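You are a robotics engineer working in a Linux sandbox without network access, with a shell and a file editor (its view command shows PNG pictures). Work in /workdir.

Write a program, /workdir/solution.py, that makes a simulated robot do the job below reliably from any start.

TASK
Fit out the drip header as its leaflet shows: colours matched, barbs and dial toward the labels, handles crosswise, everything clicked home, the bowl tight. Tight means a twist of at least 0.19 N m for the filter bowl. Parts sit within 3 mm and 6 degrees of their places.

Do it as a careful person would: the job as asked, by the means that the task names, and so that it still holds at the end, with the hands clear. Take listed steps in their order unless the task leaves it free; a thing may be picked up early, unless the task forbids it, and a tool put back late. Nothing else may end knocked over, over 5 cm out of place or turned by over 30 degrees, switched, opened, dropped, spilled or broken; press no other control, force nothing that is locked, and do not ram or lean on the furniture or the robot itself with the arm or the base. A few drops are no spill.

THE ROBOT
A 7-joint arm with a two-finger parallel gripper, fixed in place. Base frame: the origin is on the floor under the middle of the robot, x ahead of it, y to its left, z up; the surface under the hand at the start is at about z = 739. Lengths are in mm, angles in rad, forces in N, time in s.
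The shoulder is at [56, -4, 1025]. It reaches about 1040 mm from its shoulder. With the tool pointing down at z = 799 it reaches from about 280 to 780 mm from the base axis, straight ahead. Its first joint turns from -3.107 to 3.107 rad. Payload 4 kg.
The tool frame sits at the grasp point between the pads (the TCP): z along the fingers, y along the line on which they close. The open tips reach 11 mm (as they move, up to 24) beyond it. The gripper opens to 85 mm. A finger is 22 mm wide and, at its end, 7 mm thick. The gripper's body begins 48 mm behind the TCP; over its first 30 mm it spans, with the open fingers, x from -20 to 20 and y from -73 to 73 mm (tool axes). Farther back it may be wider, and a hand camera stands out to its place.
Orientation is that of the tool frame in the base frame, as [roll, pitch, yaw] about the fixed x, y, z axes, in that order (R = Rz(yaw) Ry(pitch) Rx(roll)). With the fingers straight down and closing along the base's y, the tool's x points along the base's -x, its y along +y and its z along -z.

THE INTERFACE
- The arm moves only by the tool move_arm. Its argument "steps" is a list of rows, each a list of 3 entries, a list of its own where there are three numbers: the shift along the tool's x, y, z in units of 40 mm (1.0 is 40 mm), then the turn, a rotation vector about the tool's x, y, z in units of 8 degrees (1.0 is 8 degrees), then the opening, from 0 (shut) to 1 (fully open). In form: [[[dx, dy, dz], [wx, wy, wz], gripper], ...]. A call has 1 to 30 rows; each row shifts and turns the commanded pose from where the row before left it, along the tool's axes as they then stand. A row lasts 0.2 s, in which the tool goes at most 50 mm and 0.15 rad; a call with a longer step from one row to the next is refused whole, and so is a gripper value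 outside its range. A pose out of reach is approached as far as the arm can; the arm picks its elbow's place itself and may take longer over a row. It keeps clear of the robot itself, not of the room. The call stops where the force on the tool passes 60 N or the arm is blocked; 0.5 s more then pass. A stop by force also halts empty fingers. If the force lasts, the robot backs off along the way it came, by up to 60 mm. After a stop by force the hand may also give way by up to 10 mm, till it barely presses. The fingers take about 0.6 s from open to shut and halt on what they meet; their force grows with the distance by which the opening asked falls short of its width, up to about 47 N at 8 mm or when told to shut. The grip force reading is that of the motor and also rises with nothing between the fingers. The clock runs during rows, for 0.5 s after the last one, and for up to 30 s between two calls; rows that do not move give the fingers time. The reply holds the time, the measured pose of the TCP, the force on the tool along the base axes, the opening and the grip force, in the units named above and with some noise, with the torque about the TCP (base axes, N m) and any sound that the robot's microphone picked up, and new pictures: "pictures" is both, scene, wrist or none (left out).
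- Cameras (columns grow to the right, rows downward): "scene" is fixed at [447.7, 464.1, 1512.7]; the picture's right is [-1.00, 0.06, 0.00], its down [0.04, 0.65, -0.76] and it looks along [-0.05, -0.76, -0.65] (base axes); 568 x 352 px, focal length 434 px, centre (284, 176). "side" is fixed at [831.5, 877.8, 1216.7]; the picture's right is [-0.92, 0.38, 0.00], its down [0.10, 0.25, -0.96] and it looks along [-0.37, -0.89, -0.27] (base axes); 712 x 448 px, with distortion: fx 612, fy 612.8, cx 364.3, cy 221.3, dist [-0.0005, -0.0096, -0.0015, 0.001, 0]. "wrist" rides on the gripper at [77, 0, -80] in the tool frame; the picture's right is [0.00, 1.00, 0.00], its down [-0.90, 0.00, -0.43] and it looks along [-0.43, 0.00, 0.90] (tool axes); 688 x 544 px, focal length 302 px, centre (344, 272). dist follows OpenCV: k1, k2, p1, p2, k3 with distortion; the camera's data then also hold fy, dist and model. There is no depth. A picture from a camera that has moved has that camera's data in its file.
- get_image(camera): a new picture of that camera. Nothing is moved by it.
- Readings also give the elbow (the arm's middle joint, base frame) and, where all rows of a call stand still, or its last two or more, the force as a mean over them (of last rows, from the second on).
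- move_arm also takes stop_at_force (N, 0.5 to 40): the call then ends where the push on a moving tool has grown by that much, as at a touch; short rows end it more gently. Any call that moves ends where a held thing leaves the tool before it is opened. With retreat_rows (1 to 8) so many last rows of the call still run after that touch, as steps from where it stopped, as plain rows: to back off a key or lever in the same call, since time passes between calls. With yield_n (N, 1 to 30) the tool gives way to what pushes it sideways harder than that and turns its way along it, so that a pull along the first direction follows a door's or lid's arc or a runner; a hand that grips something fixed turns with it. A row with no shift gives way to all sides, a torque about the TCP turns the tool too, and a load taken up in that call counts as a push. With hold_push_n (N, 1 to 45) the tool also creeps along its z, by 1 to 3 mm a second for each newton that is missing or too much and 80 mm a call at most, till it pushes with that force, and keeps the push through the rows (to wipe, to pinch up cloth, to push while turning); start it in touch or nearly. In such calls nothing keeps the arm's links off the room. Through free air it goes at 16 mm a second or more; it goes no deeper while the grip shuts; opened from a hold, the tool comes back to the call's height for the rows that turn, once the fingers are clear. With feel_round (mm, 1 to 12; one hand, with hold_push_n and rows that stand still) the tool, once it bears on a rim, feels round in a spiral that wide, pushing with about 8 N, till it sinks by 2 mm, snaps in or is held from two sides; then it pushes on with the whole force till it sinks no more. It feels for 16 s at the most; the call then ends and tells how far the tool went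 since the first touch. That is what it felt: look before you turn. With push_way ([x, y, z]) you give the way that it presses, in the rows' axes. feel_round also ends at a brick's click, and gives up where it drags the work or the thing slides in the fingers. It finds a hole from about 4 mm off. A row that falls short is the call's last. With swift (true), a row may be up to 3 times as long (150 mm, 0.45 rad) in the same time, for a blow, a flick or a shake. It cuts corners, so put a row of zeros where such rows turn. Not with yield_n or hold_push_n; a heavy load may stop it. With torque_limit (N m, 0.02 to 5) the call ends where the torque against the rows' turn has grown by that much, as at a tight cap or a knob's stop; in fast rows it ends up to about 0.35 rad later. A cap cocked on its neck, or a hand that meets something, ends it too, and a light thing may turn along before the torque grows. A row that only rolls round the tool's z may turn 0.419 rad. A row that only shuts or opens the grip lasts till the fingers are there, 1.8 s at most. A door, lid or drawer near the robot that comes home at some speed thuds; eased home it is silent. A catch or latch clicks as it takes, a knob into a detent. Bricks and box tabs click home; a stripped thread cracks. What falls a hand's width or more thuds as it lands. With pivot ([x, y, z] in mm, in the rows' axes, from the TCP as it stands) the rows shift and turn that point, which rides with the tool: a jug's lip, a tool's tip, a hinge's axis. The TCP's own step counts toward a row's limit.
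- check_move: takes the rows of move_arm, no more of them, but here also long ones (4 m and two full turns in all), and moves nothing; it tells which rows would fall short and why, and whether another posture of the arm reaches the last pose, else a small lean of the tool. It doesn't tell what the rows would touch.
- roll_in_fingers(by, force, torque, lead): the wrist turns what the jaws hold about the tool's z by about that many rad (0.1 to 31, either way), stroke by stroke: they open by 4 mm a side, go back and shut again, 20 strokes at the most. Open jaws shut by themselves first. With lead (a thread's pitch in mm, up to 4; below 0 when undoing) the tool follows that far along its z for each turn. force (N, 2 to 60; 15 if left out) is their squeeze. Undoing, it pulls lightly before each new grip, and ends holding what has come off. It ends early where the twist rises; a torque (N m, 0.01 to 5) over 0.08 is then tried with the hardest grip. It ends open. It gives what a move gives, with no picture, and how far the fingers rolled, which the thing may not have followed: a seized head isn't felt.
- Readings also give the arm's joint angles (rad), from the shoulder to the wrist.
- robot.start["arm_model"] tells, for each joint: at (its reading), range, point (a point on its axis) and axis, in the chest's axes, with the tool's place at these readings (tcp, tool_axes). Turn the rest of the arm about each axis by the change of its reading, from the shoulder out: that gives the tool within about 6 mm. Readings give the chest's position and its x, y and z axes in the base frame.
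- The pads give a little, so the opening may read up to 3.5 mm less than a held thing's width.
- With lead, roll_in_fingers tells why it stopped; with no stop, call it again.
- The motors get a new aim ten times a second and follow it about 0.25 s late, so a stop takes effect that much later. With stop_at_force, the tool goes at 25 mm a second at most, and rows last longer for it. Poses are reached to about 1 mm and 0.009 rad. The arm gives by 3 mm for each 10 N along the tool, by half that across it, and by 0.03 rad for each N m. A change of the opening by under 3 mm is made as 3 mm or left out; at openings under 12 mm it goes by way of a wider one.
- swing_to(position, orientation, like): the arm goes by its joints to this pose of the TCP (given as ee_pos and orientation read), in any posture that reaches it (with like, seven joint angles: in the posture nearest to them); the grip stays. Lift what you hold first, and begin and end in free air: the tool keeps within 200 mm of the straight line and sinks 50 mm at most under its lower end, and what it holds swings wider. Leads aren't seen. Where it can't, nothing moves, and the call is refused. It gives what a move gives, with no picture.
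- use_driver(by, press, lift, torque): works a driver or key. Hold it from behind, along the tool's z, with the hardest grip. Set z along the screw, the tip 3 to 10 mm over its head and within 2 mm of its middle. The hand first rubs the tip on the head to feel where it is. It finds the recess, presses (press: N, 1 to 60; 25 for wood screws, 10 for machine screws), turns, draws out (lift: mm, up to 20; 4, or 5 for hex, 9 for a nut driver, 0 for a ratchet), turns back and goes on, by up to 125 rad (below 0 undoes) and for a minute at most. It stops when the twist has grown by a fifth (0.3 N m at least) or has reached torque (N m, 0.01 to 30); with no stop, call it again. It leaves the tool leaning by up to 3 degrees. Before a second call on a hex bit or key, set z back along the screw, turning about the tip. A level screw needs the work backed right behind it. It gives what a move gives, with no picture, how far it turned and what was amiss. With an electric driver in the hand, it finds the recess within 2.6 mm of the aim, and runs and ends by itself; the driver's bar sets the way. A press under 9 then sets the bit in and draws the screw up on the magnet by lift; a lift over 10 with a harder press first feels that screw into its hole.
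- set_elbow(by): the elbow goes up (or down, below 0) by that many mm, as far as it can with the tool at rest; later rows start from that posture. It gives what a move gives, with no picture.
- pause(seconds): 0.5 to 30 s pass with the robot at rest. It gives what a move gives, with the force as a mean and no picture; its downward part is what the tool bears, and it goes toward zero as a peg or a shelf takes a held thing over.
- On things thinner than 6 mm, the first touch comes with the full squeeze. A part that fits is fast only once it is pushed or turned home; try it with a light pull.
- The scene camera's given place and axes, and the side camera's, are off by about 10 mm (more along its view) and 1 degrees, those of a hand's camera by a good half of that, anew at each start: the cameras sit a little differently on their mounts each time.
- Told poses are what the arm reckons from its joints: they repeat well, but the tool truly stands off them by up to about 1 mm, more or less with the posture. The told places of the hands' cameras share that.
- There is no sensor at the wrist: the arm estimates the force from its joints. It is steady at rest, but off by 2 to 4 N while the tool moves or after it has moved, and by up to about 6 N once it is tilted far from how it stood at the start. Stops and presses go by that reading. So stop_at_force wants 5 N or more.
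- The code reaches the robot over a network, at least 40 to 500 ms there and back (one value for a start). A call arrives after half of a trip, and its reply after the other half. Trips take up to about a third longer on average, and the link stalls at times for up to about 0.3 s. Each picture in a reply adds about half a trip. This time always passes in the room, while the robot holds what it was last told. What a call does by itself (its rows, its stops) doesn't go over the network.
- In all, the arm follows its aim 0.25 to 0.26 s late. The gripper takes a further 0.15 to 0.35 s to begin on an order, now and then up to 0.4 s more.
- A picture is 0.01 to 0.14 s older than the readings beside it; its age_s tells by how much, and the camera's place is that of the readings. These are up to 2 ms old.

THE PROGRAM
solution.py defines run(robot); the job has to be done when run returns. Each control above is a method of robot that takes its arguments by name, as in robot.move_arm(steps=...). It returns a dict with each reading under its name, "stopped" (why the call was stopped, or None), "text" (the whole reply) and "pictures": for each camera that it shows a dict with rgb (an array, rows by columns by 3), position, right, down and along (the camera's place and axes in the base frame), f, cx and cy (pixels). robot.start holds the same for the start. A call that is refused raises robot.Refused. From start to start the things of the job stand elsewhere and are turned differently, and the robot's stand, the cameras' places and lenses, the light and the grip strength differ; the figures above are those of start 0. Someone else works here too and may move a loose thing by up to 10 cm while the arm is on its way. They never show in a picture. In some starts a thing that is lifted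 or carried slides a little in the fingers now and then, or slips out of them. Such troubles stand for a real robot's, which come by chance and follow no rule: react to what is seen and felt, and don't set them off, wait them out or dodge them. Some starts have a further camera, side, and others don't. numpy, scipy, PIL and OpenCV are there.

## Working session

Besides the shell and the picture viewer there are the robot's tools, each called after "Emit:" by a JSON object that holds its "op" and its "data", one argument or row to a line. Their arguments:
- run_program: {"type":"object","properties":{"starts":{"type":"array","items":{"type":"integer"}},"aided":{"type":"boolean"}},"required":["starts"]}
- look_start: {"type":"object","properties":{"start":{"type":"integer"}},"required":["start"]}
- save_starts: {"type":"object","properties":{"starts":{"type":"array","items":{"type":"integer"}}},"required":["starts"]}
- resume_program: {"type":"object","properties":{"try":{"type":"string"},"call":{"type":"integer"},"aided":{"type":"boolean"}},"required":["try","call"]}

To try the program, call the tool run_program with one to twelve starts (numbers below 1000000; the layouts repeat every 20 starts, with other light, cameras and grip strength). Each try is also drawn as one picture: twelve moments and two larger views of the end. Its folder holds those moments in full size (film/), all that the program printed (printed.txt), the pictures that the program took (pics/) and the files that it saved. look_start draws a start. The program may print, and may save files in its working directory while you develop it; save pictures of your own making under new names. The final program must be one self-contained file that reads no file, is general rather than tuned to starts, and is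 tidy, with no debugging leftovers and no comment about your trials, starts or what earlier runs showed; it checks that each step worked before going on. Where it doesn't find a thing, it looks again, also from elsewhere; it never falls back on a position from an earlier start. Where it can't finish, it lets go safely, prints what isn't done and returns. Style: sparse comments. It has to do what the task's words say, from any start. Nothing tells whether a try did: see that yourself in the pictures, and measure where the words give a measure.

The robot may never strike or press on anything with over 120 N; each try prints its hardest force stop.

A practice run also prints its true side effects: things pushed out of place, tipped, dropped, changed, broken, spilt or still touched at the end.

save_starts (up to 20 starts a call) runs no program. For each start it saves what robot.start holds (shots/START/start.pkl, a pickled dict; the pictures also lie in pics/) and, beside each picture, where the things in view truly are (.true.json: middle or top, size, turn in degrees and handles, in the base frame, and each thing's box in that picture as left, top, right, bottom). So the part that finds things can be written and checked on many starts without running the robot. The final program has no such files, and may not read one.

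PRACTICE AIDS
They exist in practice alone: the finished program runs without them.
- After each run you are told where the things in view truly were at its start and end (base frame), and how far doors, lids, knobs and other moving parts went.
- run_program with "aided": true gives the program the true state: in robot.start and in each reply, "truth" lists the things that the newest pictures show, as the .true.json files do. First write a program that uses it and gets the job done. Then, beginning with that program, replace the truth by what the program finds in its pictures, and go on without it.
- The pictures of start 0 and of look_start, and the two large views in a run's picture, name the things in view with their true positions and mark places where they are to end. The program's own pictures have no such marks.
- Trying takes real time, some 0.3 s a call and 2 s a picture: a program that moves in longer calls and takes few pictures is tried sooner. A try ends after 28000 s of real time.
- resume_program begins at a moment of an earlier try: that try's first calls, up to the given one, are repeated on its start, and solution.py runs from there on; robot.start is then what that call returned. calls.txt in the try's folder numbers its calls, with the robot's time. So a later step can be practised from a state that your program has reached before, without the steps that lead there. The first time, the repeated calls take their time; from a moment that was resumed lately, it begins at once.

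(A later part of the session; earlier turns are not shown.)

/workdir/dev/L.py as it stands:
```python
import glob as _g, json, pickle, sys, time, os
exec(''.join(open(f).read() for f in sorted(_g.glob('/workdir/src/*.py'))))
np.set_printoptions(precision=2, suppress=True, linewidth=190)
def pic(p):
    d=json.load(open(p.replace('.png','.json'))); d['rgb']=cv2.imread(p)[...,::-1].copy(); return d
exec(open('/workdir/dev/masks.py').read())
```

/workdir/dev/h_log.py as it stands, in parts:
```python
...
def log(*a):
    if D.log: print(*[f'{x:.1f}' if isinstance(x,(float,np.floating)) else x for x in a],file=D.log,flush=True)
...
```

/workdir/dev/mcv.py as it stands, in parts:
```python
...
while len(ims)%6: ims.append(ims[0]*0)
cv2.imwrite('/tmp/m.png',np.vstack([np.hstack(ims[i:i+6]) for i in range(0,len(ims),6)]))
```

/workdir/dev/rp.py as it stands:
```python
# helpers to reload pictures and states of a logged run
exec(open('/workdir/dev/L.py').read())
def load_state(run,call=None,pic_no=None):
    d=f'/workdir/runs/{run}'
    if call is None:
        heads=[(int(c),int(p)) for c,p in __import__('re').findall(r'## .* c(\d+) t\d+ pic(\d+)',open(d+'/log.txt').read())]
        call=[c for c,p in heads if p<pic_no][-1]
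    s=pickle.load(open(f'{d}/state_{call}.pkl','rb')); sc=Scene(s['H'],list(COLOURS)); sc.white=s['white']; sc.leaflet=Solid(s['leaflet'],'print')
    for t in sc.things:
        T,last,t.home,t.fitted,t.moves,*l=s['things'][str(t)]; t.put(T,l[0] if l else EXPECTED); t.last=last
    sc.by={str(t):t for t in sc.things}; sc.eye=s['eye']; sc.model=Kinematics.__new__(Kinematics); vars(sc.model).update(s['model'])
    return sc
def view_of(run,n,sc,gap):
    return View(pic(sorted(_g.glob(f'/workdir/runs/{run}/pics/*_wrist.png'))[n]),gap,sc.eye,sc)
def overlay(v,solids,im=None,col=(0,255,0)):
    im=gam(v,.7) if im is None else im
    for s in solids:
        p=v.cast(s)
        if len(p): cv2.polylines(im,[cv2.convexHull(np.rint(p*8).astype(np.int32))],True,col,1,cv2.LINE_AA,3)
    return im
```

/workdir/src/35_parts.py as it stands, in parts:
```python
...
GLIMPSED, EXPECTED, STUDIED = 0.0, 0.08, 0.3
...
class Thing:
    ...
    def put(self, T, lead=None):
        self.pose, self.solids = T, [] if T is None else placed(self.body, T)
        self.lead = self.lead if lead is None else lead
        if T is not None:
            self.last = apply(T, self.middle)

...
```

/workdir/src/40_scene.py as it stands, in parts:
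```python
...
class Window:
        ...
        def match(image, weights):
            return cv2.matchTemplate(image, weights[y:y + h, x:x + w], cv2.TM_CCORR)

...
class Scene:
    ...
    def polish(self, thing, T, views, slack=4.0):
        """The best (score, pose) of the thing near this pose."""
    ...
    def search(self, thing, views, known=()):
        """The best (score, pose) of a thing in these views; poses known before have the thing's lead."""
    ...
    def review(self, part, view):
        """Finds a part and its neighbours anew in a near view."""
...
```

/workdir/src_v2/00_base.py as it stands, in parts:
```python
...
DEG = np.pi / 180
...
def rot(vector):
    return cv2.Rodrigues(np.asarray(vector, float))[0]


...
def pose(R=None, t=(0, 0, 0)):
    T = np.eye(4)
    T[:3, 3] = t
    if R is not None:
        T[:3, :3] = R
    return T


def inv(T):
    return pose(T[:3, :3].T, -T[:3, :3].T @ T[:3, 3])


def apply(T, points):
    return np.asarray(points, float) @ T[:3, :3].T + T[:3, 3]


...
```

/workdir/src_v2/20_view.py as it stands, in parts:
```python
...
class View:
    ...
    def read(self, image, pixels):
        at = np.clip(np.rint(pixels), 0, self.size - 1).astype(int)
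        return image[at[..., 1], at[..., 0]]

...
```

```bash
cd /workdir; cat dev/blk.py; grep -n "TROUBLE" runs/012_start{2,4,7,12}/log.txt | grep -v "practice\|left the tool\|no way" | cut -c1-170; L=runs/012_start4/log.txt; n=$(grep -n "^## gauge" $L | head -1 | cut -d: -f1); tail -n +$n $L | cut -c1-175 | sed 's/stopped in row.*//'
```

```text
# blk.py RUN_DIR pattern [maxblocks] : blocks of log.txt whose text matches
import sys,re
L=open(f'/workdir/runs/{sys.argv[1]}/log.txt').read().split('## ')
n=0
for b in L:
    if re.search(sys.argv[2],b):
        n+=1
        if n>int(sys.argv[3] if len(sys.argv)>3 else 99): break
        b=re.sub(r'stopped in row \d+: ','',b); b=re.sub(r'the force on the tool changed by.*','TOUCH',b); b=re.sub(r'; the co.*','',b); b=b.replace('the tool went since the first touch:','went').replace('it sank and bears again, or is held from two sides','SANK')
        b=re.sub(r"\('(\w)\w*', ([\d.]+)\)",r'\1\2',b); b=re.sub(r'  +',' ',b).replace('[ ','[')
        print('## '+b.rstrip())
runs/012_start2/log.txt:147:  TROUBLE <run_path>.Trouble: the fingers missed the yellow handle @ ['new', 'advance', 'carry_out', 'new', 'pick']
runs/012_start2/log.txt:216:  TROUBLE <run_path>.Trouble: the yellow handle is not seen in its seat @ ['new', 'advance', 'carry_out']
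runs/012_start2/log.txt:283:  TROUBLE <run_path>.Trouble: the gauge does not go in @ ['new', 'advance', 'carry_out', 'enter']
runs/012_start4/log.txt:34:  TROUBLE <run_path>.Trouble: the fingers missed the green cartridge @ ['new', 'advance', 'carry_out', 'new', 'pick']
runs/012_start4/log.txt:282:  TROUBLE <run_path>.Trouble: it has turned in the fingers @ ['new', 'advance', 'carry_out', 'carry', 'carry', 'check_hold']
runs/012_start4/log.txt:314:  TROUBLE <run_path>.Trouble: it has turned in the fingers @ ['new', 'advance', 'carry_out', 'enter', 'check_hold']
runs/012_start4/log.txt:337:  TROUBLE <run_path>.Trouble: it has turned in the fingers @ ['new', 'advance', 'carry_out', 'carry', 'carry', 'check_hold']
runs/012_start7/log.txt:136:  TROUBLE <run_path>.Trouble: the disc pack is nowhere to be seen @ ['new', 'advance', 'find']
runs/012_start7/log.txt:138:  TROUBLE <run_path>.Trouble: the disc pack is nowhere to be seen @ ['new', 'advance', 'find']
runs/012_start7/log.txt:165:  TROUBLE <run_path>.Trouble: the bowl does not go in @ ['new', 'advance', 'carry_out', 'enter']
runs/012_start12/log.txt:172:  TROUBLE <run_path>.Trouble: the arm stopped: stopped in row 7: the force on the tool changed by as much as was asked; the commanded pose no
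## gauge c599 t1189 pic142 cpu150
  plan gauge s8.5 0/0 w45 tcp[ 0.  15.2 47.5] open63 up0.00 cpu2.5
  hover pic143 moved [ 1.5 -0.9 -2.3] apart 3.0 score 0.69 [err [ 0.2 -0.2 -2.7] true [ -40.6 -110.5   11.1] yaw 60 tilt 90] 
  down pic144 moved [ 0.8 -0.5 -0. ] apart 1.4 score 0.68 [err [ 1.1 -0.6 -2.6] true [ -40.6 -110.5   11.1] yaw 60 tilt 90] 
  picked gap 44.7 edges 281
  hold pic146 score 0.43  [err [-2.5 -1.3 -2.4] true [ -71.5 -138.6   63.1] yaw -30 tilt 89]
  let go -2.0
## gauge c621 t1230 pic146 cpu155
  plan gauge s6.7 60/30 w45 tcp[ 0.  12.2 61.4] open63 up0.00 cpu0.7
  hover pic147 moved [ 0.8 -0.2 -1.2] apart 2.5 score 0.74 [err [-0.6 -0.7 -1.4] true [ -72.5 -138.6   11.1] yaw -30 tilt 90] 
  down pic148 moved [-0.   0.2 -0.1] apart 0.4 score 0.77 [err [-0.5 -0.6 -1.4] true [ -72.5 -138.6   11.1] yaw -30 tilt 90] 
  picked gap 44.7 edges 268
  hold pic150 score 0.46  [err [-1.1 -1.2  1.2] true [ 68.3   0.6 141.1] yaw -30 tilt 1]
  INJECTED drop mode 1 [131.7 -18.9 118.3] rv[  0.    0.2 -30.2]
  TROUBLE <run_path>.Trouble: practice drop @ ['new', 'advance', 'carry_out', 'carry']
  let go 98.8
## gauge c647 t1276 pic150 cpu158
  update pic151 disc pack DOUBT [err [23.3 56.7 15. ] true [  55.6 -208.4   17.1] yaw 154 tilt 90]
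  update pic152 disc pack apart 93 up 1.0>0.0 [err [1.7 0.6 0.7] true [  55.6 -208.4   17.1] yaw 154 tilt 90]
  STUDY gauge pic151-153 t1290 cpu9 0.70>0.70 [ 116.  -129.    66.3] rv[  83.8 -145.3   10.3] up-0.97 apart 161 [err [-0.6  0.  -1.8] true [ 112.5 -136.4   34.1] yaw -122 tilt
  plan gauge s6.6 45/45 w45 tcp[ 4.8 15.5 37.2] open63 up-0.97 cpu0.8
  hover pic154 moved [ 0.  -0.1 -0.6] apart 1.2 score 0.73 [err [-0.7 -0.1 -2.3] true [ 112.5 -136.4   34.1] yaw -122 tilt 165] 
  down pic155 moved [ 0.6 -0.5 -0. ] apart 0.9 score 0.71 [err [-0.2 -0.5 -2.3] true [ 112.5 -136.4   34.1] yaw -122 tilt 165] 
  picked gap 43.5 edges 259
  hold pic157 score 0.46  [err [-2.3  1.9 -0.2] true [  -6.5 -146.5   62.1] yaw -70 tilt 88]
  let go -0.5
## gauge c675 t1337 pic157 cpu170
  STUDY disc pack pic158-160 t1355 cpu1 0.86>0.86 [  41.9 -236.8   16. ] rv[ 14.4 111.3 106.9] up0.00 apart 3 [err [-0.1  0.6 -1.1] true [  55.6 -208.4   17.1] yaw 154 tilt 90
  plan gauge s6.7 60/30 w45 tcp[ 0.  12.2 61.4] open63 up0.00 cpu0.7
  hover pic161 moved [ 1.  -0.1 -1. ] apart 9.5 score 0.75 [err [-0.8 -0.3 -1.4] true [  -6.5 -145.5   11.1] yaw -70 tilt 90] 
  down pic162 moved [ 0.3  0.1 -0.1] apart 0.5 score 0.77 [err [-0.5 -0.3 -1.3] true [  -6.5 -145.5   11.1] yaw -70 tilt 90] 
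  picked gap 44.7 edges 278
  hold pic164 score 0.39  [err [-0.5 -0.8  0.3] true [ 68.3   0.6 142.1] yaw -29 tilt 2]
    c701 t1392 ('stop_at_force', 8) foot [67.8  0.8 72.1] F [-3. -1.  0.] gap 44.7 
  NOT in foot 72.1
    c702 t1397 ('hold_push_n', 8) ('feel_round', 3) foot [67.4 -1.9 59.7] F [-2. -1.  1.] gap 44.7 the tool went since the first touch: [-0.7, 1.1, -12.8] | 
  in foot 59.6
  let go 0.1
  measure pic166 0.68 [68.3 -0.2 59.1] rv[  0.   -0.  -29.2] [err [-0.1  0.1 -0. ] true [68.3 -0.4 94.1] yaw -29 tilt 0]
## gauge c707 t1402 pic166 cpu175
  plan gauge F0.5 0/0 w22 tcp[ 0.   0.  54.4] open40 up1.00 cpu0.2
  measure pic167 0.67 [68.4  0.4 56.8] rv[ -0.   -0.  -27.2] [err [ 0.   0.7 -2.3] true [68.3 -0.4 94.1] yaw -29 tilt 0]
  hover pic167 moved [ 0.1  0.6 -2.2] apart 2.6 score 0.63 [err [ 0.   0.7 -2.3] true [68.3 -0.4 94.1] yaw -29 tilt 0] 
  down pic168 moved [ 0.2 -0.4  0.8] apart 1.5 score 0.67 [err [ 0.2  0.4 -1.4] true [68.3 -0.4 94.1] yaw -29 tilt 0] 
  picked gap 22.0 edges 250
  hold pic170 score 0.31 SLID [ 2.5  0.  13. ] [-0.  -2.9 -0. ] [err [-2.1 -0.3  2.6] true [ 67.3  -0.4 126.1] yaw 0 tilt 1]
  TROUBLE <run_path>.Trouble: it has turned in the fingers @ ['new', 'advance', 'carry_out', 'carry', 'carry', 'check_hold']
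    REFUSED swing_to it found no way there; nothing moved
    c729 t1445 ('stop_at_force', 7) foot [-101.4  -68.5   10. ] F [-1. -0.  5.] gap 22.0 
    c730 t1446 ('stop_at_force', 12) foot [-102.1  -68.1    9.9] F [-2. -1.  4.] gap 22.0 
  let go 5.1
## gauge c733 t1451 pic170 cpu178
  STUDY gauge pic171-173 t1475 cpu11 0.62>0.62 [-89.9 -61.    9.5] rv[  95.    25.5 -123.2] up0.25 apart 17 [err [-0.9  0.1 -0.8] true [-118.6  -77.6   19.1] yaw -151 tilt 75]
  plan gauge F2.8 60/15 w22 tcp[-3.5  0.  53.7] open40 up0.25 cpu0.4
  hover pic174 moved [ 0.6 -0.4 -0.5] apart 2.5 score 0.63 [err [-0.5 -0.3 -1.8] true [-118.6  -77.6   19.1] yaw -151 tilt 75] 
  down pic175 moved [-0.  -0.1 -0.2] apart 0.3 score 0.79 [err [-0.5 -0.4 -2. ] true [-118.6  -77.6   19.1] yaw -151 tilt 75] 
  picked gap 22.0 edges 272
    c752 t1504 foot [-89.2 -61.6  82.2] F [-1. -1.  3.] gap 0.0 stopped: the held thing left the tool; the commanded pose is now the measured one
  TROUBLE <run_path>.Trouble: the arm stopped on its way: the held thing left the tool; the commanded pose is now the measured one @ ['new', 'advance', 'carry_out', 'carry', '
  let go 77.4
## gauge c753 t1506 pic176 cpu191
  STUDY gauge pic177-179 t1525 cpu3 0.80>0.80 [ -42.7 -139.9   11.3] rv[-46.5 -95.5  94. ] up-0.00 apart 102 [err [-0.3  0.8  0.3] true [ -70.5 -161.6   11.1] yaw 126 tilt 90]
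  plan gauge s6.7 60/30 w45 tcp[  0.  -12.5  61.4] open63 up-0.00 cpu1.6
  hover pic180 moved [-0.1 -0.7 -0.2] apart 1.2 score 0.74 [err [-0.6  0.4  0.2] true [ -70.5 -161.6   11.1] yaw 126 tilt 90] 
  down pic181 moved [-0.1  0.2 -0.1] apart 0.5 score 0.50 [err [-0.7  0.5  0.1] true [ -70.5 -161.6   11.1] yaw 126 tilt 90] 
  picked gap 44.7 edges 286
    REFUSED swing_to it found no way there; nothing moved
  hold pic183 score 0.44 SLID [-1.4  0.   0.1] [0.  1.4 0. ] [err [ 0.7 -0.1  0.4] true [ 67.3  -0.4 142.1] yaw -45 tilt 5]
    c784 t1572 ('stop_at_force', 8) foot [67.7 -0.  72.3] F [-2.  1.  4.] gap 44.7 
  NOT in foot 72.2
    c785 t1590 ('hold_push_n', 8) ('feel_round', 3) foot [64.3 -1.9 66.5] F [-2.  0.  0.] gap 44.1 the tool went since the first touch: [-1.9, 3.0, -5.8]
  NOT in foot 66.4
  hold pic184 score 0.33 SLID [-1.9  0.  -3. ] [0.  7.2 0. ] [err [ 1.6 -1.5  1.5] true [ 60.3  -3.4 122.1] yaw -46 tilt 15]
    c789 t1596 ('stop_at_force', 8) foot [67.5  0.8 73.5] F [-1.  0.  3.] gap 44.1 
  NOT in foot 73.4
    c790 t1602 ('hold_push_n', 8) ('feel_round', 6) foot [61.   4.1 60.2] F [-2.  1.  4.] gap 44.1 the tool went since the first touch: [2.3, 5.9, -13.3] | 
  NOT in foot 60.1
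  hold pic185 score 0.31 SLID [-2.3  0.  -2.4] [0.  8.6 0. ] [err [ 2.  -1.3  0.9] true [ 59.3   4.6 119.1] yaw -45 tilt 14]
  TROUBLE <run_path>.Trouble: it has turned in the fingers @ ['new', 'advance', 'carry_out', 'enter', 'check_hold']
    REFUSED swing_to it found no way there; nothing moved
    c799 t1623 ('stop_at_force', 7) foot [-98.8 -66.8  17.7] F [-1.  1.  5.] gap 43.5 
    c800 t1625 ('stop_at_force', 12) foot [-98.3 -65.1  18.1] F [-1. -0.  3.] gap 43.5 
  let go 7.0
## gauge c803 t1629 pic185 cpu200
  STUDY gauge pic186-188 t1650 cpu3 0.77>0.77 [-96.2 -76.   10.8] rv[-61.3 -79.9  82.2] up0.01 apart 11 [err [-0.2 -0.1  0.3] true [-129.6  -85.6   11.1] yaw 107 tilt 90]
  plan gauge s6.6 52/38 w45 tcp[  0.  -14.3  60.3] open63 up0.01 cpu1.1
  hover pic189 moved [-0.5 -0.2 -0.1] apart 2.6 score 0.73 [err [-0.9  0.1  0.5] true [-129.6  -85.6   11.1] yaw 107 tilt 90] 
  down pic190 moved [0. 0. 0.] apart 0.0 score 0.11 [err [-0.9  0.1  0.5] true [-129.6  -85.6   11.1] yaw 107 tilt 90] 
  picked gap 44.7 edges 271
  hold pic192 score 0.68  [err [-0.3 -0.4  1. ] true [ 68.3  -0.4 141.1] yaw -43 tilt 1]
    c831 t1699 ('stop_at_force', 8) foot [68.4 -0.5 60.1] F [-4. -0.  3.] gap 44.7 
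  in foot 60.0
  let go 0.1
  measure pic194 0.74 [67.6 -0.4 58.6] rv[ -0.3   0.1 -42.3] [err [-0.6  0.1 -0.5] true [68.3 -0.4 94.1] yaw -42 tilt 0]
## gauge c836 t1704 pic194 cpu206
  plan gauge F0.5 0/0 w22 tcp[ 0.   0.  54.4] open40 up1.00 cpu0.3
  measure pic195 0.76 [68.1 -0.2 57.6] rv[ -0.3   0.1 -40.1] [err [-0.2  0.3 -1.4] true [68.3 -0.4 94.1] yaw -42 tilt 0]
  hover pic195 moved [ 0.5  0.3 -0.9] apart 1.6 score 0.72 [err [-0.2  0.3 -1.4] true [68.3 -0.4 94.1] yaw -42 tilt 0] 
  down pic196 moved [ 0.3 -0.5  0.7] apart 1.6 score 0.70 [err [ 0.2 -0.2 -0.7] true [68.3 -0.4 94.1] yaw -42 tilt 0] 
  picked gap 22.0 edges 257
  hold pic198 score 0.31 SLID [-0.5  0.   6. ] [ 0.   2.9 -0. ] [err [-0.3 -0.3 -1.4] true [ 67.3  -0.4 137.1] yaw 0 tilt 1]
  TROUBLE <run_path>.Trouble: it has turned in the fingers @ ['new', 'advance', 'carry_out', 'carry', 'carry', 'check_hold']
    c849 t1728 ('stop_at_force', 7) foot [68.7  0.3 63.8] F [-1. -1.  3.] gap 22.0 
  let go 6.3
END t1735 cpu208 calls853 pics198 ['red cartridge', 'blue cartridge', 'red tap', 'blue tap', 'red handle', 'blue handle', 'gauge', 'spine', 'disc pack', 'bowl']
```

```bash
cd /workdir; python3 dev/blk.py 012_start2 "gauge does not go" | cut -c1-170;  python3 dev/blk.py 012_start2 "missed the yellow" | cut -c1-170; python3 dev/blk.py 012_start4 "missed the green" | cut -c1-170; python3 dev/blk.py 012_start12 "Trouble: the arm stopped: .*force" | cut -c1-170;  python3 dev/blk.py 012_start7 "bowl does not" | cut -c1-170
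```

```text
## gauge c706 t1426 pic171 cpu211
 STUDY disc pack pic172-174 t1449 cpu2 0.95>0.95 [124.1 139.7 0.1] rv[0.1 -0.2 135.6] up1.00 apart 0 [err [0.4 -0. 0.1] true [123.7 139.6 32. ] yaw -82 tilt 0]
 plan gauge F2.2 60/8 w22 tcp[3.2 0. 54.2] open40 up0.37 cpu0.3
 hover pic175 moved [-1.7 -0.9 -0.9] apart 4.2 score 0.84 [err [-0.8 0.3 -1. ] true [80.6 -148.2 19. ] yaw 15 tilt 75] 
 down pic176 moved [0.3 0.1 -0.1] apart 0.3 score 0.82 [err [-0.5 0.4 -1.1] true [80.6 -148.2 19. ] yaw 15 tilt 75] 
 picked gap 22.0 edges 292
 hold pic178 score 0.30 SLID [-0.5 0. -3. ] [0. 0. 0.] [err [18.3 -0.1 9.4] true [49.5 -1.1 136. ] yaw 0 tilt 27]
 c733 t1483 s8 foot [67.5 0.4 78.9] F [0. -1. 2.] gap 22.0 TOUCH
 NOT in foot 78.8
 c734 t1487 h8 f3 foot [71.8 0.4 73.7] F [-0. -0. 3.] gap 22.0 went [-2.9, -2.2, -5.2] | SANK
 NOT in foot 73.7
 hold pic179 score 0.34 SLID [-3.2 0. -0.9] [-0. 1.4 -0. ] [err [15.8 0.4 7.5] true [53. -0.4 112. ] yaw 0 tilt 28]
 c738 t1493 s8 foot [69.8 0.3 72. ] F [-2. -1. 3.] gap 22.0 TOUCH
 NOT in foot 72.0
 c739 t1510 h8 f6 foot [73.6 0.4 70.6] F [-1. 3. 9.] gap 22.0 went [-3.1, -3.9, -1.4]
 NOT in foot 70.6
 hold pic180 score 0.29 SLID [-0.9 0. -3.8] [-0. 5.7 -0. ] [err [20.4 1.2 8.5] true [60.1 -0.4 110. ] yaw 2 tilt 20]
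 TROUBLE <run_path>.Trouble: the gauge does not go in @ ['new', 'advance', 'carry_out', 'enter']
 hold pic181 score 0.29 SLID [-1.9 0. -3.4] [-0. 2.9 -0. ] [err [18.7 1.2 8.5] true [60.1 -0.4 112. ] yaw 2 tilt 20]
 hold pic182 score 0.28 SLID [-6. 0. -1.] [0. 0. 0.] [err [-0.7 0.1 14.7] true [81.3 -150.3 47. ] yaw 0 tilt 86]
 c749 t1526 s7 foot [114.3 -147.9 24.1] F [-1. -1. -2.] gap 22.0 TOUCH
 c750 t1527 s12 foot [114.3 -147.9 24.2] F [-3. -1. -2.] gap 22.0 TOUCH
 let go 19.4
## yellow handle c364 t740 pic89 cpu146
 STUDY yellow tap pic90-92 t768 cpu6 0.56>0.56 [392.5 381.6 14.7] rv[44.8 102. -106.8] up0.01 apart 0 [err [2.8 1.6 8. ] true [379.6 350.4 15. ] yaw -6 tilt 90]
 plan yellow handle F1.1 0/0 w16 tcp[0. 0. 28.9] open34 up1.00 cpu0.2
 hover pic93 moved [0.1 0.1 -0. ] apart 0.7 score 0.87 [err [0.6 -0.1 0.5] true [333. -146. 8.] yaw -12 tilt 0] 
 down pic94 moved [0. 0. 0.] apart 0.0 score -0.57 [err [96.1 20.4 0.5] true [237.6 -166.5 8. ] yaw -17 tilt 0] 
 TROUBLE <run_path>.Trouble: the fingers missed the yellow handle @ ['new', 'advance', 'carry_out', 'new', 'pick']
## green cartridge c101 t232 pic29 cpu54
 plan green cartridge s5.9 38/52 w14 tcp[0. 22. 32.9] open32 up0.00 cpu1.1
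 hover pic30 moved [-1.9 -2.1 -0.3] apart 3.1 score 0.87 [err [-0.2 -0. -0.3] true [428.2 118. 7.1] yaw -119 tilt 90] 
 down pic31 moved [0. 0. 0.] apart 0.0 score -0.57 [err [-44.1 -94.1 -0.3] true [472.1 212. 7.1] yaw 51 tilt 90] 
 TROUBLE <run_path>.Trouble: the fingers missed the green cartridge @ ['new', 'advance', 'carry_out', 'new', 'pick']
## red handle c426 t833 pic99 cpu128
 plan red handle F4.1 0/0 w40 tcp[0. 0. 27.1] open58 up1.00 cpu0.3
 hover pic100 moved [0.4 -0.4 -0. ] apart 0.6 score 0.78 [err [1.1 1.6 0.5] true [389.9 21.7 8.1] yaw 127 tilt 0] 
 c431 t841 s10 tcp [389.8 25.3 34.1] F [-1. 1. 4.] gap 58.0 TOUCH
 TROUBLE <run_path>.Trouble: the arm stopped: TOUCH
## bowl c453 t941 pic123 cpu109
 STUDY bowl pic124-126 t957 cpu3 0.76>0.76 [21.7 -221.6 0.7] rv[0.1 -0.2 137.3] up1.00 apart 41 [err [-0.4 -1.1 1.2] true [22. -220.6 53. ] yaw 16 tilt 0]
 plan bowl F0.4 0/0 w50 tcp[0. 0. 71.4] open68 up1.00 cpu0.5
 hover pic127 moved [0.4 -0.3 -0. ] apart 0.5 score 0.74 [err [-0. -1.4 1.2] true [22. -220.6 53. ] yaw 16 tilt 0] 
 down pic128 moved [0.4 0.1 0. ] apart 0.5 score 0.60 [err [0.4 -1.3 1.2] true [22. -220.6 53. ] yaw 16 tilt 0] 
 picked gap 49.1 edges 289
 hold pic130 score 0.50 [err [0.2 -2. 1. ] true [-0.5 1.4 227. ] yaw -5 tilt 0]
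 c478 t994 s8 foot [-1.1 1.2 70.1] F [-1. 1. 0.] gap 49.1 TOUCH
 NOT in foot 70.5
 c481 t1006 h11 f3 foot [0.7 0.2 67.8] F [-2. -0. 0.] gap 48.8 went [-2.5, 0.5, -2.6] | SANK
 NOT in foot 68.0
 hold pic131 score 0.50 [err [0.8 -2.1 0.5] true [0.2 0.7 218. ] yaw -3 tilt 0]
 c490 t1025 s8 foot [-0.7 0.9 70.1] F [-1. 1. -2.] gap 48.8 TOUCH
 NOT in foot 70.0
 c493 t1046 h11 f6 foot [0.5 -0.4 68.2] F [3. -3. 4.] gap 48.4 went [0.0, 0.2, -0.2]
 NOT in foot 68.2
 hold pic132 score 0.43 [err [0.1 -1.8 0.7] true [0.2 0.7 219. ] yaw -3 tilt 0]
 TROUBLE <run_path>.Trouble: the bowl does not go in @ ['new', 'advance', 'carry_out', 'enter']
 hold pic133 score 0.44 [err [0.1 -1.9 1.5] true [0.2 0.7 218. ] yaw -3 tilt 0]
 hold pic134 score 0.45 [err [1.4 -1.3 0.5] true [8.6 -177.5 103. ] yaw 26 tilt 0]
 c504 t1070 s7 foot [10. -180.2 1.3] F [-1. 0. 0.] gap 48.4 TOUCH
 let go 1.3
```

```bash
cd /workdir; cat > dev/holds.py <<'EOF'
import re,sys,glob,collections
import numpy as np
S=collections.defaultdict(list)
for f in sorted(sum([glob.glob(f'/workdir/runs/{r}_start*/log.txt') for r in sys.argv[1:]],[])):
    for l in open(f):
        if l.startswith('  plan'): part=re.match(r'  plan (.*?) (?:none|[Fs]\d)',l).group(1).split()[-1]
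        if m:=re.match(r'  hold (pic\d+) score (\S+) (SLID .*?\] .*?\])?.*err \[(.*?)\].*tilt (\d+)',l):
            e=np.array(m.group(4).split(),float); sc=float(m.group(2)); S[part].append((sc,np.hypot(*e[:2])))
            if m.group(3) or np.linalg.norm(e)>3: print(f.split('/')[-2][9:],part,m.group(1),sc,re.sub(' +',' ',m.group(3) or ''),'err',e,'t',m.group(5))
for k,v in S.items(): v=np.array(v); print(k,len(v),'score',np.percentile(v[:,0],[0,10,50]).round(2),'xy err',np.percentile(v[:,1],[50,90,100]).round(1))
EOF
python3 dev/holds.py 012
```

```text
12 handle pic125 0.5 SLID [-2.7 0. 2.3] [-0. -1.4 0. ] err [-0.9  1.3 -2.4] t 1
12 gauge pic149 0.52 SLID [-0.1 0. 2.5] [ 0. -2.9 -0. ] err [-1.7  0.6  1.7] t 67
2 handle pic135 0.63  err [-1.5  0.6  9.5] t 1
2 gauge pic178 0.3 SLID [-0.5 0. -3. ] [0. 0. 0.] err [18.3 -0.1  9.4] t 27
2 gauge pic179 0.34 SLID [-3.2 0. -0.9] [-0. 1.4 -0. ] err [15.8  0.4  7.5] t 28
2 gauge pic180 0.29 SLID [-0.9 0. -3.8] [-0. 5.7 -0. ] err [20.4  1.2  8.5] t 20
2 gauge pic181 0.29 SLID [-1.9 0. -3.4] [-0. 2.9 -0. ] err [18.7  1.2  8.5] t 20
2 gauge pic182 0.28 SLID [-6. 0. -1.] [0. 0. 0.] err [-0.7  0.1 14.7] t 86
3 tap pic33 0.28  err [ 2.2 -2.  -0.8] t 0
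3 handle pic50 0.38 SLID [ 0.1 0. -1.9] [ 0. 1.4 -0. ] err [ 0.8 -1.  -0.7] t 0
3 pack pic94 0.12  err [ 0.5 -0.8 20.3] t 1
4 cartridge pic38 0.42 SLID [-0.6 0. 2.1] [-0. -4.3 -0. ] err [-0.6  0.2 -1.4] t 88
4 cartridge pic46 0.73 SLID [0.5 0. 0.5] [0. 0. 0.] err [-0.3 -0.5  0.8] t 179
4 gauge pic146 0.43  err [-2.5 -1.3 -2.4] t 89
4 gauge pic170 0.31 SLID [ 2.5 0. 13. ] [-0. -2.9 -0. ] err [-2.1 -0.3  2.6] t 1
4 gauge pic183 0.44 SLID [-1.4 0. 0.1] [0. 1.4 0. ] err [ 0.7 -0.1  0.4] t 5
4 gauge pic184 0.33 SLID [-1.9 0. -3. ] [0. 7.2 0. ] err [ 1.6 -1.5  1.5] t 15
4 gauge pic185 0.31 SLID [-2.3 0. -2.4] [0. 8.6 0. ] err [ 2.  -1.3  0.9] t 14
4 gauge pic198 0.31 SLID [-0.5 0. 6. ] [ 0. 2.9 -0. ] err [-0.3 -0.3 -1.4] t 1
7 spine pic74 0.81  err [ 1.1 -3.3  0.4] t 0
cartridge 35 score [0.27 0.42 0.63] xy err [0.7 1.5 2.1]
tap 40 score [0.28 0.4  0.46] xy err [1.  1.9 3. ]
handle 34 score [0.34 0.37 0.52] xy err [0.8 1.6 1.7]
spine 11 score [0.54 0.64 0.73] xy err [1.1 2.6 3.5]
pack 8 score [0.12 0.15 0.4 ] xy err [1.3 1.9 1.9]
gauge 24 score [0.28 0.29 0.42] xy err [ 1.5 17.6 20.4]
bowl 15 score [0.29 0.36 0.44] xy err [1.6 2.  2.2]
```

```bash
cd /workdir; python3 dev/blk.py 012_start3 "hold pic94" | cut -c1-170; python3 dev/blk.py 012_start2 "hold pic135" | cut -c1-170; cat > dev/pp.py <<'EOF'
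# pp.py run:pic ... : montage of wrist pictures (log numbering), middle crop
import sys,glob,cv2,numpy as np
ims=[]
for a in [a for a in sys.argv[1:] if ':' in a]:
    r,n=a.split(':'); f=sorted(glob.glob(f'/workdir/runs/{r}/pics/*_wrist.png'))[int(n)]; im=cv2.imread(f)
    im=(255*(im/255.)**.7).astype(np.uint8); im=im if '-f' in sys.argv else im[150:500,170:520]
    im=cv2.resize(im,(400,400*im.shape[0]//im.shape[1])); cv2.putText(im,a[4:],(4,16),0,.5,(0,0,255)); ims.append(im)
c=min(len(ims),4 if len(ims)!=6 else 3)
while len(ims)%c: ims.append(ims[0]*0)
cv2.imwrite('/tmp/m.png',np.vstack([np.hstack(ims[k:k+c]) for k in range(0,len(ims),c)]))
EOF
python3 dev/pp.py 012_start3:93 012_start3:94 012_start2:134 012_start2:135 012_start2:177 012_start2:178 012_start4:169 012_start4:170
```

```text
## disc pack c376 t649 pic90 cpu86
 plan disc pack F0.5 0/0 w36 tcp[0. 0. 42.7] open54 up1.00 cpu0.4
 hover pic91 moved [0.9 -0.5 -0. ] apart 1.0 score 0.94 [err [0.5 -1.6 0. ] true [132.1 102.1 32.1] yaw 38 tilt 0] 
 down pic92 moved [-0.3 0.1 -0. ] apart 0.3 score 0.80 [err [0.2 -1.4 -0. ] true [132.1 102.1 32.1] yaw 38 tilt 0] 
 picked gap 35.2 edges 291
 hold pic94 score 0.12 [err [0.5 -0.8 20.3] true [-0.8 1.7 187.1] yaw 48 tilt 1]
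 INJECTED drop mode 1 [15.7 -43.6 184.3] rv[-0.3 -0.2 150.3]
 c396 t674 foot [16.1 -42.8 184.5] F [-0. 1. 0.] gap 51.2 heard: thud
 TROUBLE <run_path>.Trouble: practice drop @ ['new', 'advance', 'carry_out', 'carry']
 let go 169.5
## yellow handle c523 t1063 pic131 cpu177
 plan yellow handle F0.9 0/0 w16 tcp[0. 0. 24.6] open34 up1.00 cpu0.2
 hover pic132 moved [-1.5 -0.1 -0. ] apart 1.7 score 0.53 [err [-2. -0.4 9.5] true [260.9 1.1 99. ] yaw -180 tilt 0] 
 down pic133 moved [0.1 -0.5 -0. ] apart 1.9 score 0.33 [err [-1.8 -0.9 9.5] true [260.9 1.1 99. ] yaw -180 tilt 0] 
 picked gap 15.6 edges 273
 hold pic135 score 0.63 [err [-1.5 0.6 9.5] true [260.9 -0.3 159. ] yaw 174 tilt 1]
 in foot 107.4
 c540 t1083 h20 foot [260.5 0.4 100.1] F [-2. 4. 21.] gap 15.6 
 c541 t1085 h20 foot [260.5 0.6 100.1] F [-2. 4. 21.] gap 15.6 
 c542 t1087 h30 foot [260.5 0.8 100. ] F [-3. 5. 29.] gap 15.6 
 c543 t1089 h40 foot [260.8 1.8 99.4] F [-5. 7. 39.] gap 15.6 
 let go -11.6
 measure pic137 -0.28 [259.9 0.3 111.3] rv[0. 0. 3.6] [err [-131.7 -200.9 111.8] true [391.7 201.2 8. ] yaw -112 tilt 0]
 TROUBLE <run_path>.Trouble: the yellow handle is not seen in its seat @ ['new', 'advance', 'carry_out']
```

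View /tmp/m.png

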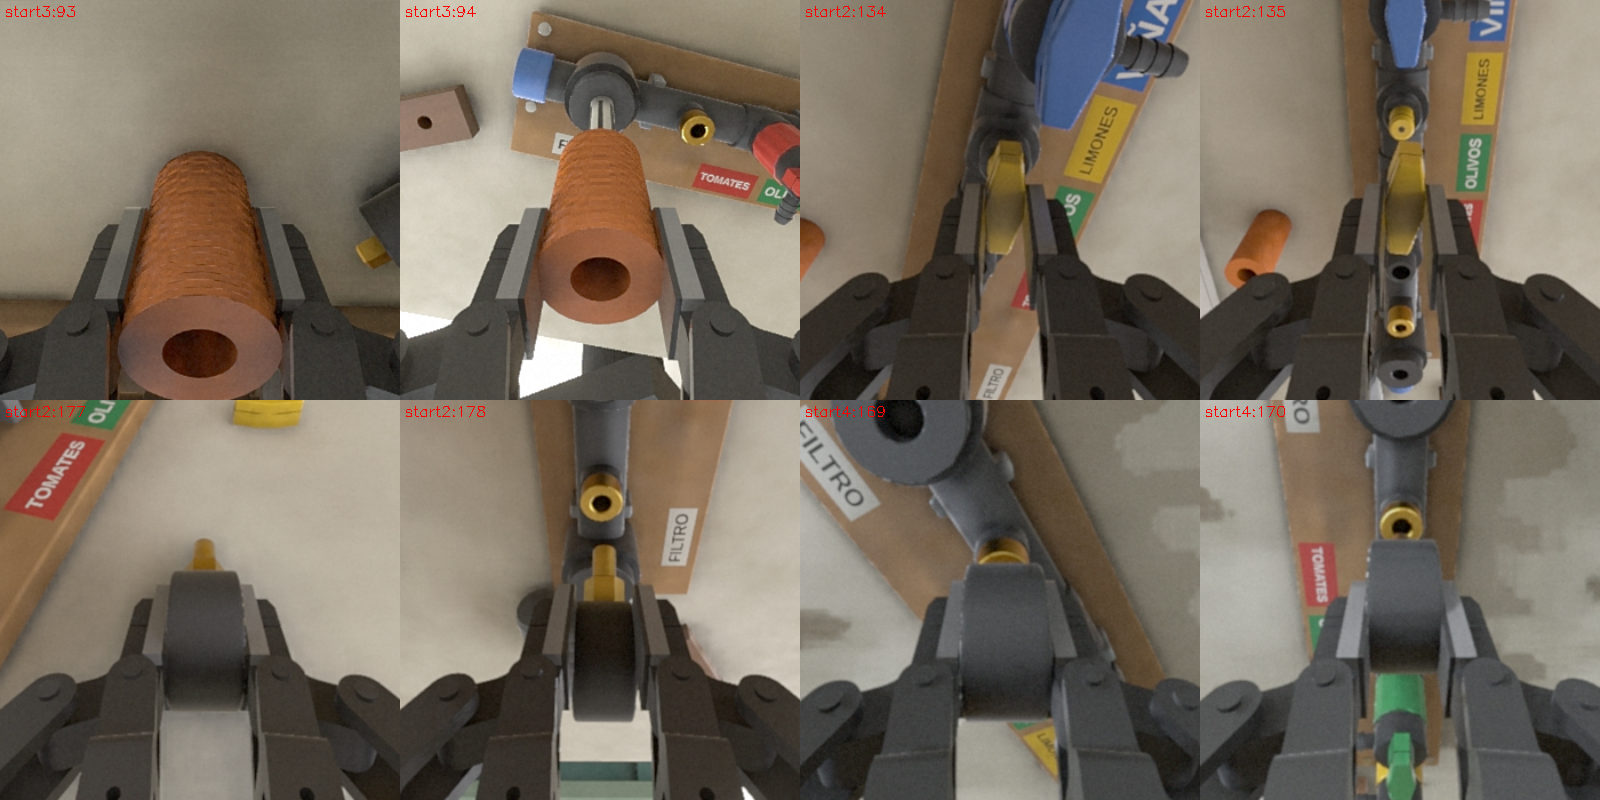

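```bash
cd /workdir; cat > dev/mkpairs.py <<'EOF'
# mkpairs.py RUN : (imprint picture, check picture, hold, true slide) of a logged aided run -> dev/pairs_RUN.pkl
exec(open('/workdir/dev/rp.py').read())
import re
def vec(s): return np.array(s.split(),float)
out=[]
for f in sorted(_g.glob(f'/workdir/runs/{sys.argv[1]}_start*/log.txt')):
    run=f.split('/')[-2]
    for b in open(f).read().split('## ')[1:]:
        if '  hold pic' not in b or 'picked gap' not in b: continue
        sc=load_state(run,int(re.search(r' c(\d+) ',b).group(1)))
        for m in re.finditer(r'STUDY (.*?) pic.*? \[(.*?)\] rv\[(.*?)\] up',b):
            sc.by[m.group(1)].put(sc.header@pose(rot(vec(m.group(3))*DEG),vec(m.group(2))),STUDIED)
        name,w,op=re.findall(r'plan (.*?) [Fs]\d.* w(\d+) .*open(\d+)',b)[-1]; p=sc.by[name]; w=int(w)
        n=int(re.search(r'hover pic(\d+)',b).group(1)); gap=float(re.search(r'picked gap (\S+)',b).group(1))
        sc.review(p,view_of(run,n,sc,w+18)); s,T=sc.polish(p,p.pose,[view_of(run,n+1,sc,w+18)],1.0)
        if s>p.least-.25: p.put(T)
        v=view_of(run,n+2,sc,gap); hold=inv(v.tool)@p.pose; hold[1,3]-=apply(hold,p.middle)[1]
        t0=apply(sc.header,vec(re.search(r'down pic.*true \[(.*?)\]',b).group(1))); c0=apply(inv(v.tool),t0)
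        for m in re.finditer(r'hold pic(\d+) .*true \[(.*?)\] yaw (\S+) tilt (\d+)',b):
            k=int(m.group(1)); u=view_of(run,k,sc,gap)
            out.append(dict(run=run,call=int(re.search(r' c(\d+) ',b).group(1)),name=name,w=w,gap=gap,ref=n+2,chk=k,hold=hold,c0=c0,true=apply(inv(u.tool),apply(sc.header,vec(m.group(2))))-c0,tilt=int(m.group(4))))
pickle.dump(out,open(f'/workdir/dev/pairs_{sys.argv[1]}.pkl','wb')); print(len(out))
for d in out:
    if np.hypot(*d['true'][::2])>2.2: print(d['run'],d['name'],d['chk'],d['true'].round(1),d['tilt'])
EOF
OMP_NUM_THREADS=1 timeout 570 python3 dev/mkpairs.py 012
```

```text
Traceback (most recent call last):
  File "/workdir/dev/mkpairs.py", line 18, in <module>
    t0=apply(sc.header,vec(re.search(r'down pic.*true \[(.*?)\]',b).group(1))); c0=apply(inv(v.tool),t0)
                           ^^^^^^^^^^^^^^^^^^^^^^^^^^^^^^^^^^^^^^^^^^^^^^
AttributeError: 'NoneType' object has no attribute 'group'
```

```bash
cd /workdir; ls; ls src dev runs | head -150; wc -l src/*.py
```

```text
dev
pics
runs
shots
solution.py
src
src_v1
src_v2
start0
state_0.pkl
dev:
L.py
blk.py
build.py
cal004.pkl
cal004b.pkl
cal_0.pkl
cal_10.pkl
cal_13.pkl
cal_14.pkl
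cal_21.pkl
cal_22.pkl
cal_23.pkl
cal_24.pkl
cal_27.pkl
cal_28.pkl
cal_29.pkl
cal_30.pkl
cal_31.pkl
cal_32.pkl
cal_35.pkl
cal_36.pkl
cal_37.pkl
cal_38.pkl
cal_39.pkl
cal_5.pkl
cal_6.pkl
data.py
dims.py
drop_0.pkl
drop_13.pkl
drop_14.pkl
drop_5.pkl
drops.py
ds.py
ev.py
ev.sh
fake.py
h_data.py
h_drop.py
h_log.py
h_run.py
h_short.py
h_survey.py
h_x1.py
hdr0.py
hdr1.py
hdr2.py
holds.py
lg.sh
masks.py
mc.py
mcs.sh
mcv.py
mkpairs.py
mkscene.py
mont.py
pairs.py
pairs_011.pkl
pp.py
rp.py
scene_0.pkl
scene_10.pkl
scene_13.pkl
scene_14.pkl
scene_21.pkl
scene_22.pkl
scene_23.pkl
scene_24.pkl
scene_27.pkl
scene_28.pkl
scene_29.pkl
scene_30.pkl
scene_31.pkl
scene_32.pkl
scene_35.pkl
scene_36.pkl
scene_37.pkl
scene_38.pkl
scene_39.pkl
scene_5.pkl
scene_6.pkl
show.py
sim.py
t_cal.py
t_scene.py
u.py
why.py
x.py

runs:
002_start0
003_start1
003_start6
004_start0
004_start10
004_start13
004_start14
004_start5
004_start6
005_start21
005_start22
005_start23
005_start24
005_start27
005_start28
005_start29
005_start30
006_start0
006_start13
006_start5
006_start6
007_start0
007_start5
007_start6
008_start13
008_start14
008_start5
008_start6
009_start0
009_start13
009_start14
009_start5
009_start6
010_start31
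010_start32
010_start35
010_start36
010_start37
010_start38
010_start39
011_start0
011_start10
011_start13
011_start14
011_start22
011_start32
011_start5
011_start6
012_start1
012_start12
012_start2
012_start3
012_start4
012_start7
012_start8
012_start9

src:
00_base.py
    91 src/00_base.py
    83 src/10_arm.py
    63 src/12_move.py
    50 src/15_solid.py
    56 src/16_hand.py
   159 src/20_view.py
   109 src/25_fit.py
   114 src/30_header.py
   212 src/35_parts.py
   326 src/40_scene.py
    48 src/45_slide.py
    79 src/50_grasp.py
   111 src/55_pilot.py
   104 src/60_survey.py
   179 src/65_plan.py
   371 src/70_job.py
  2155 total
```

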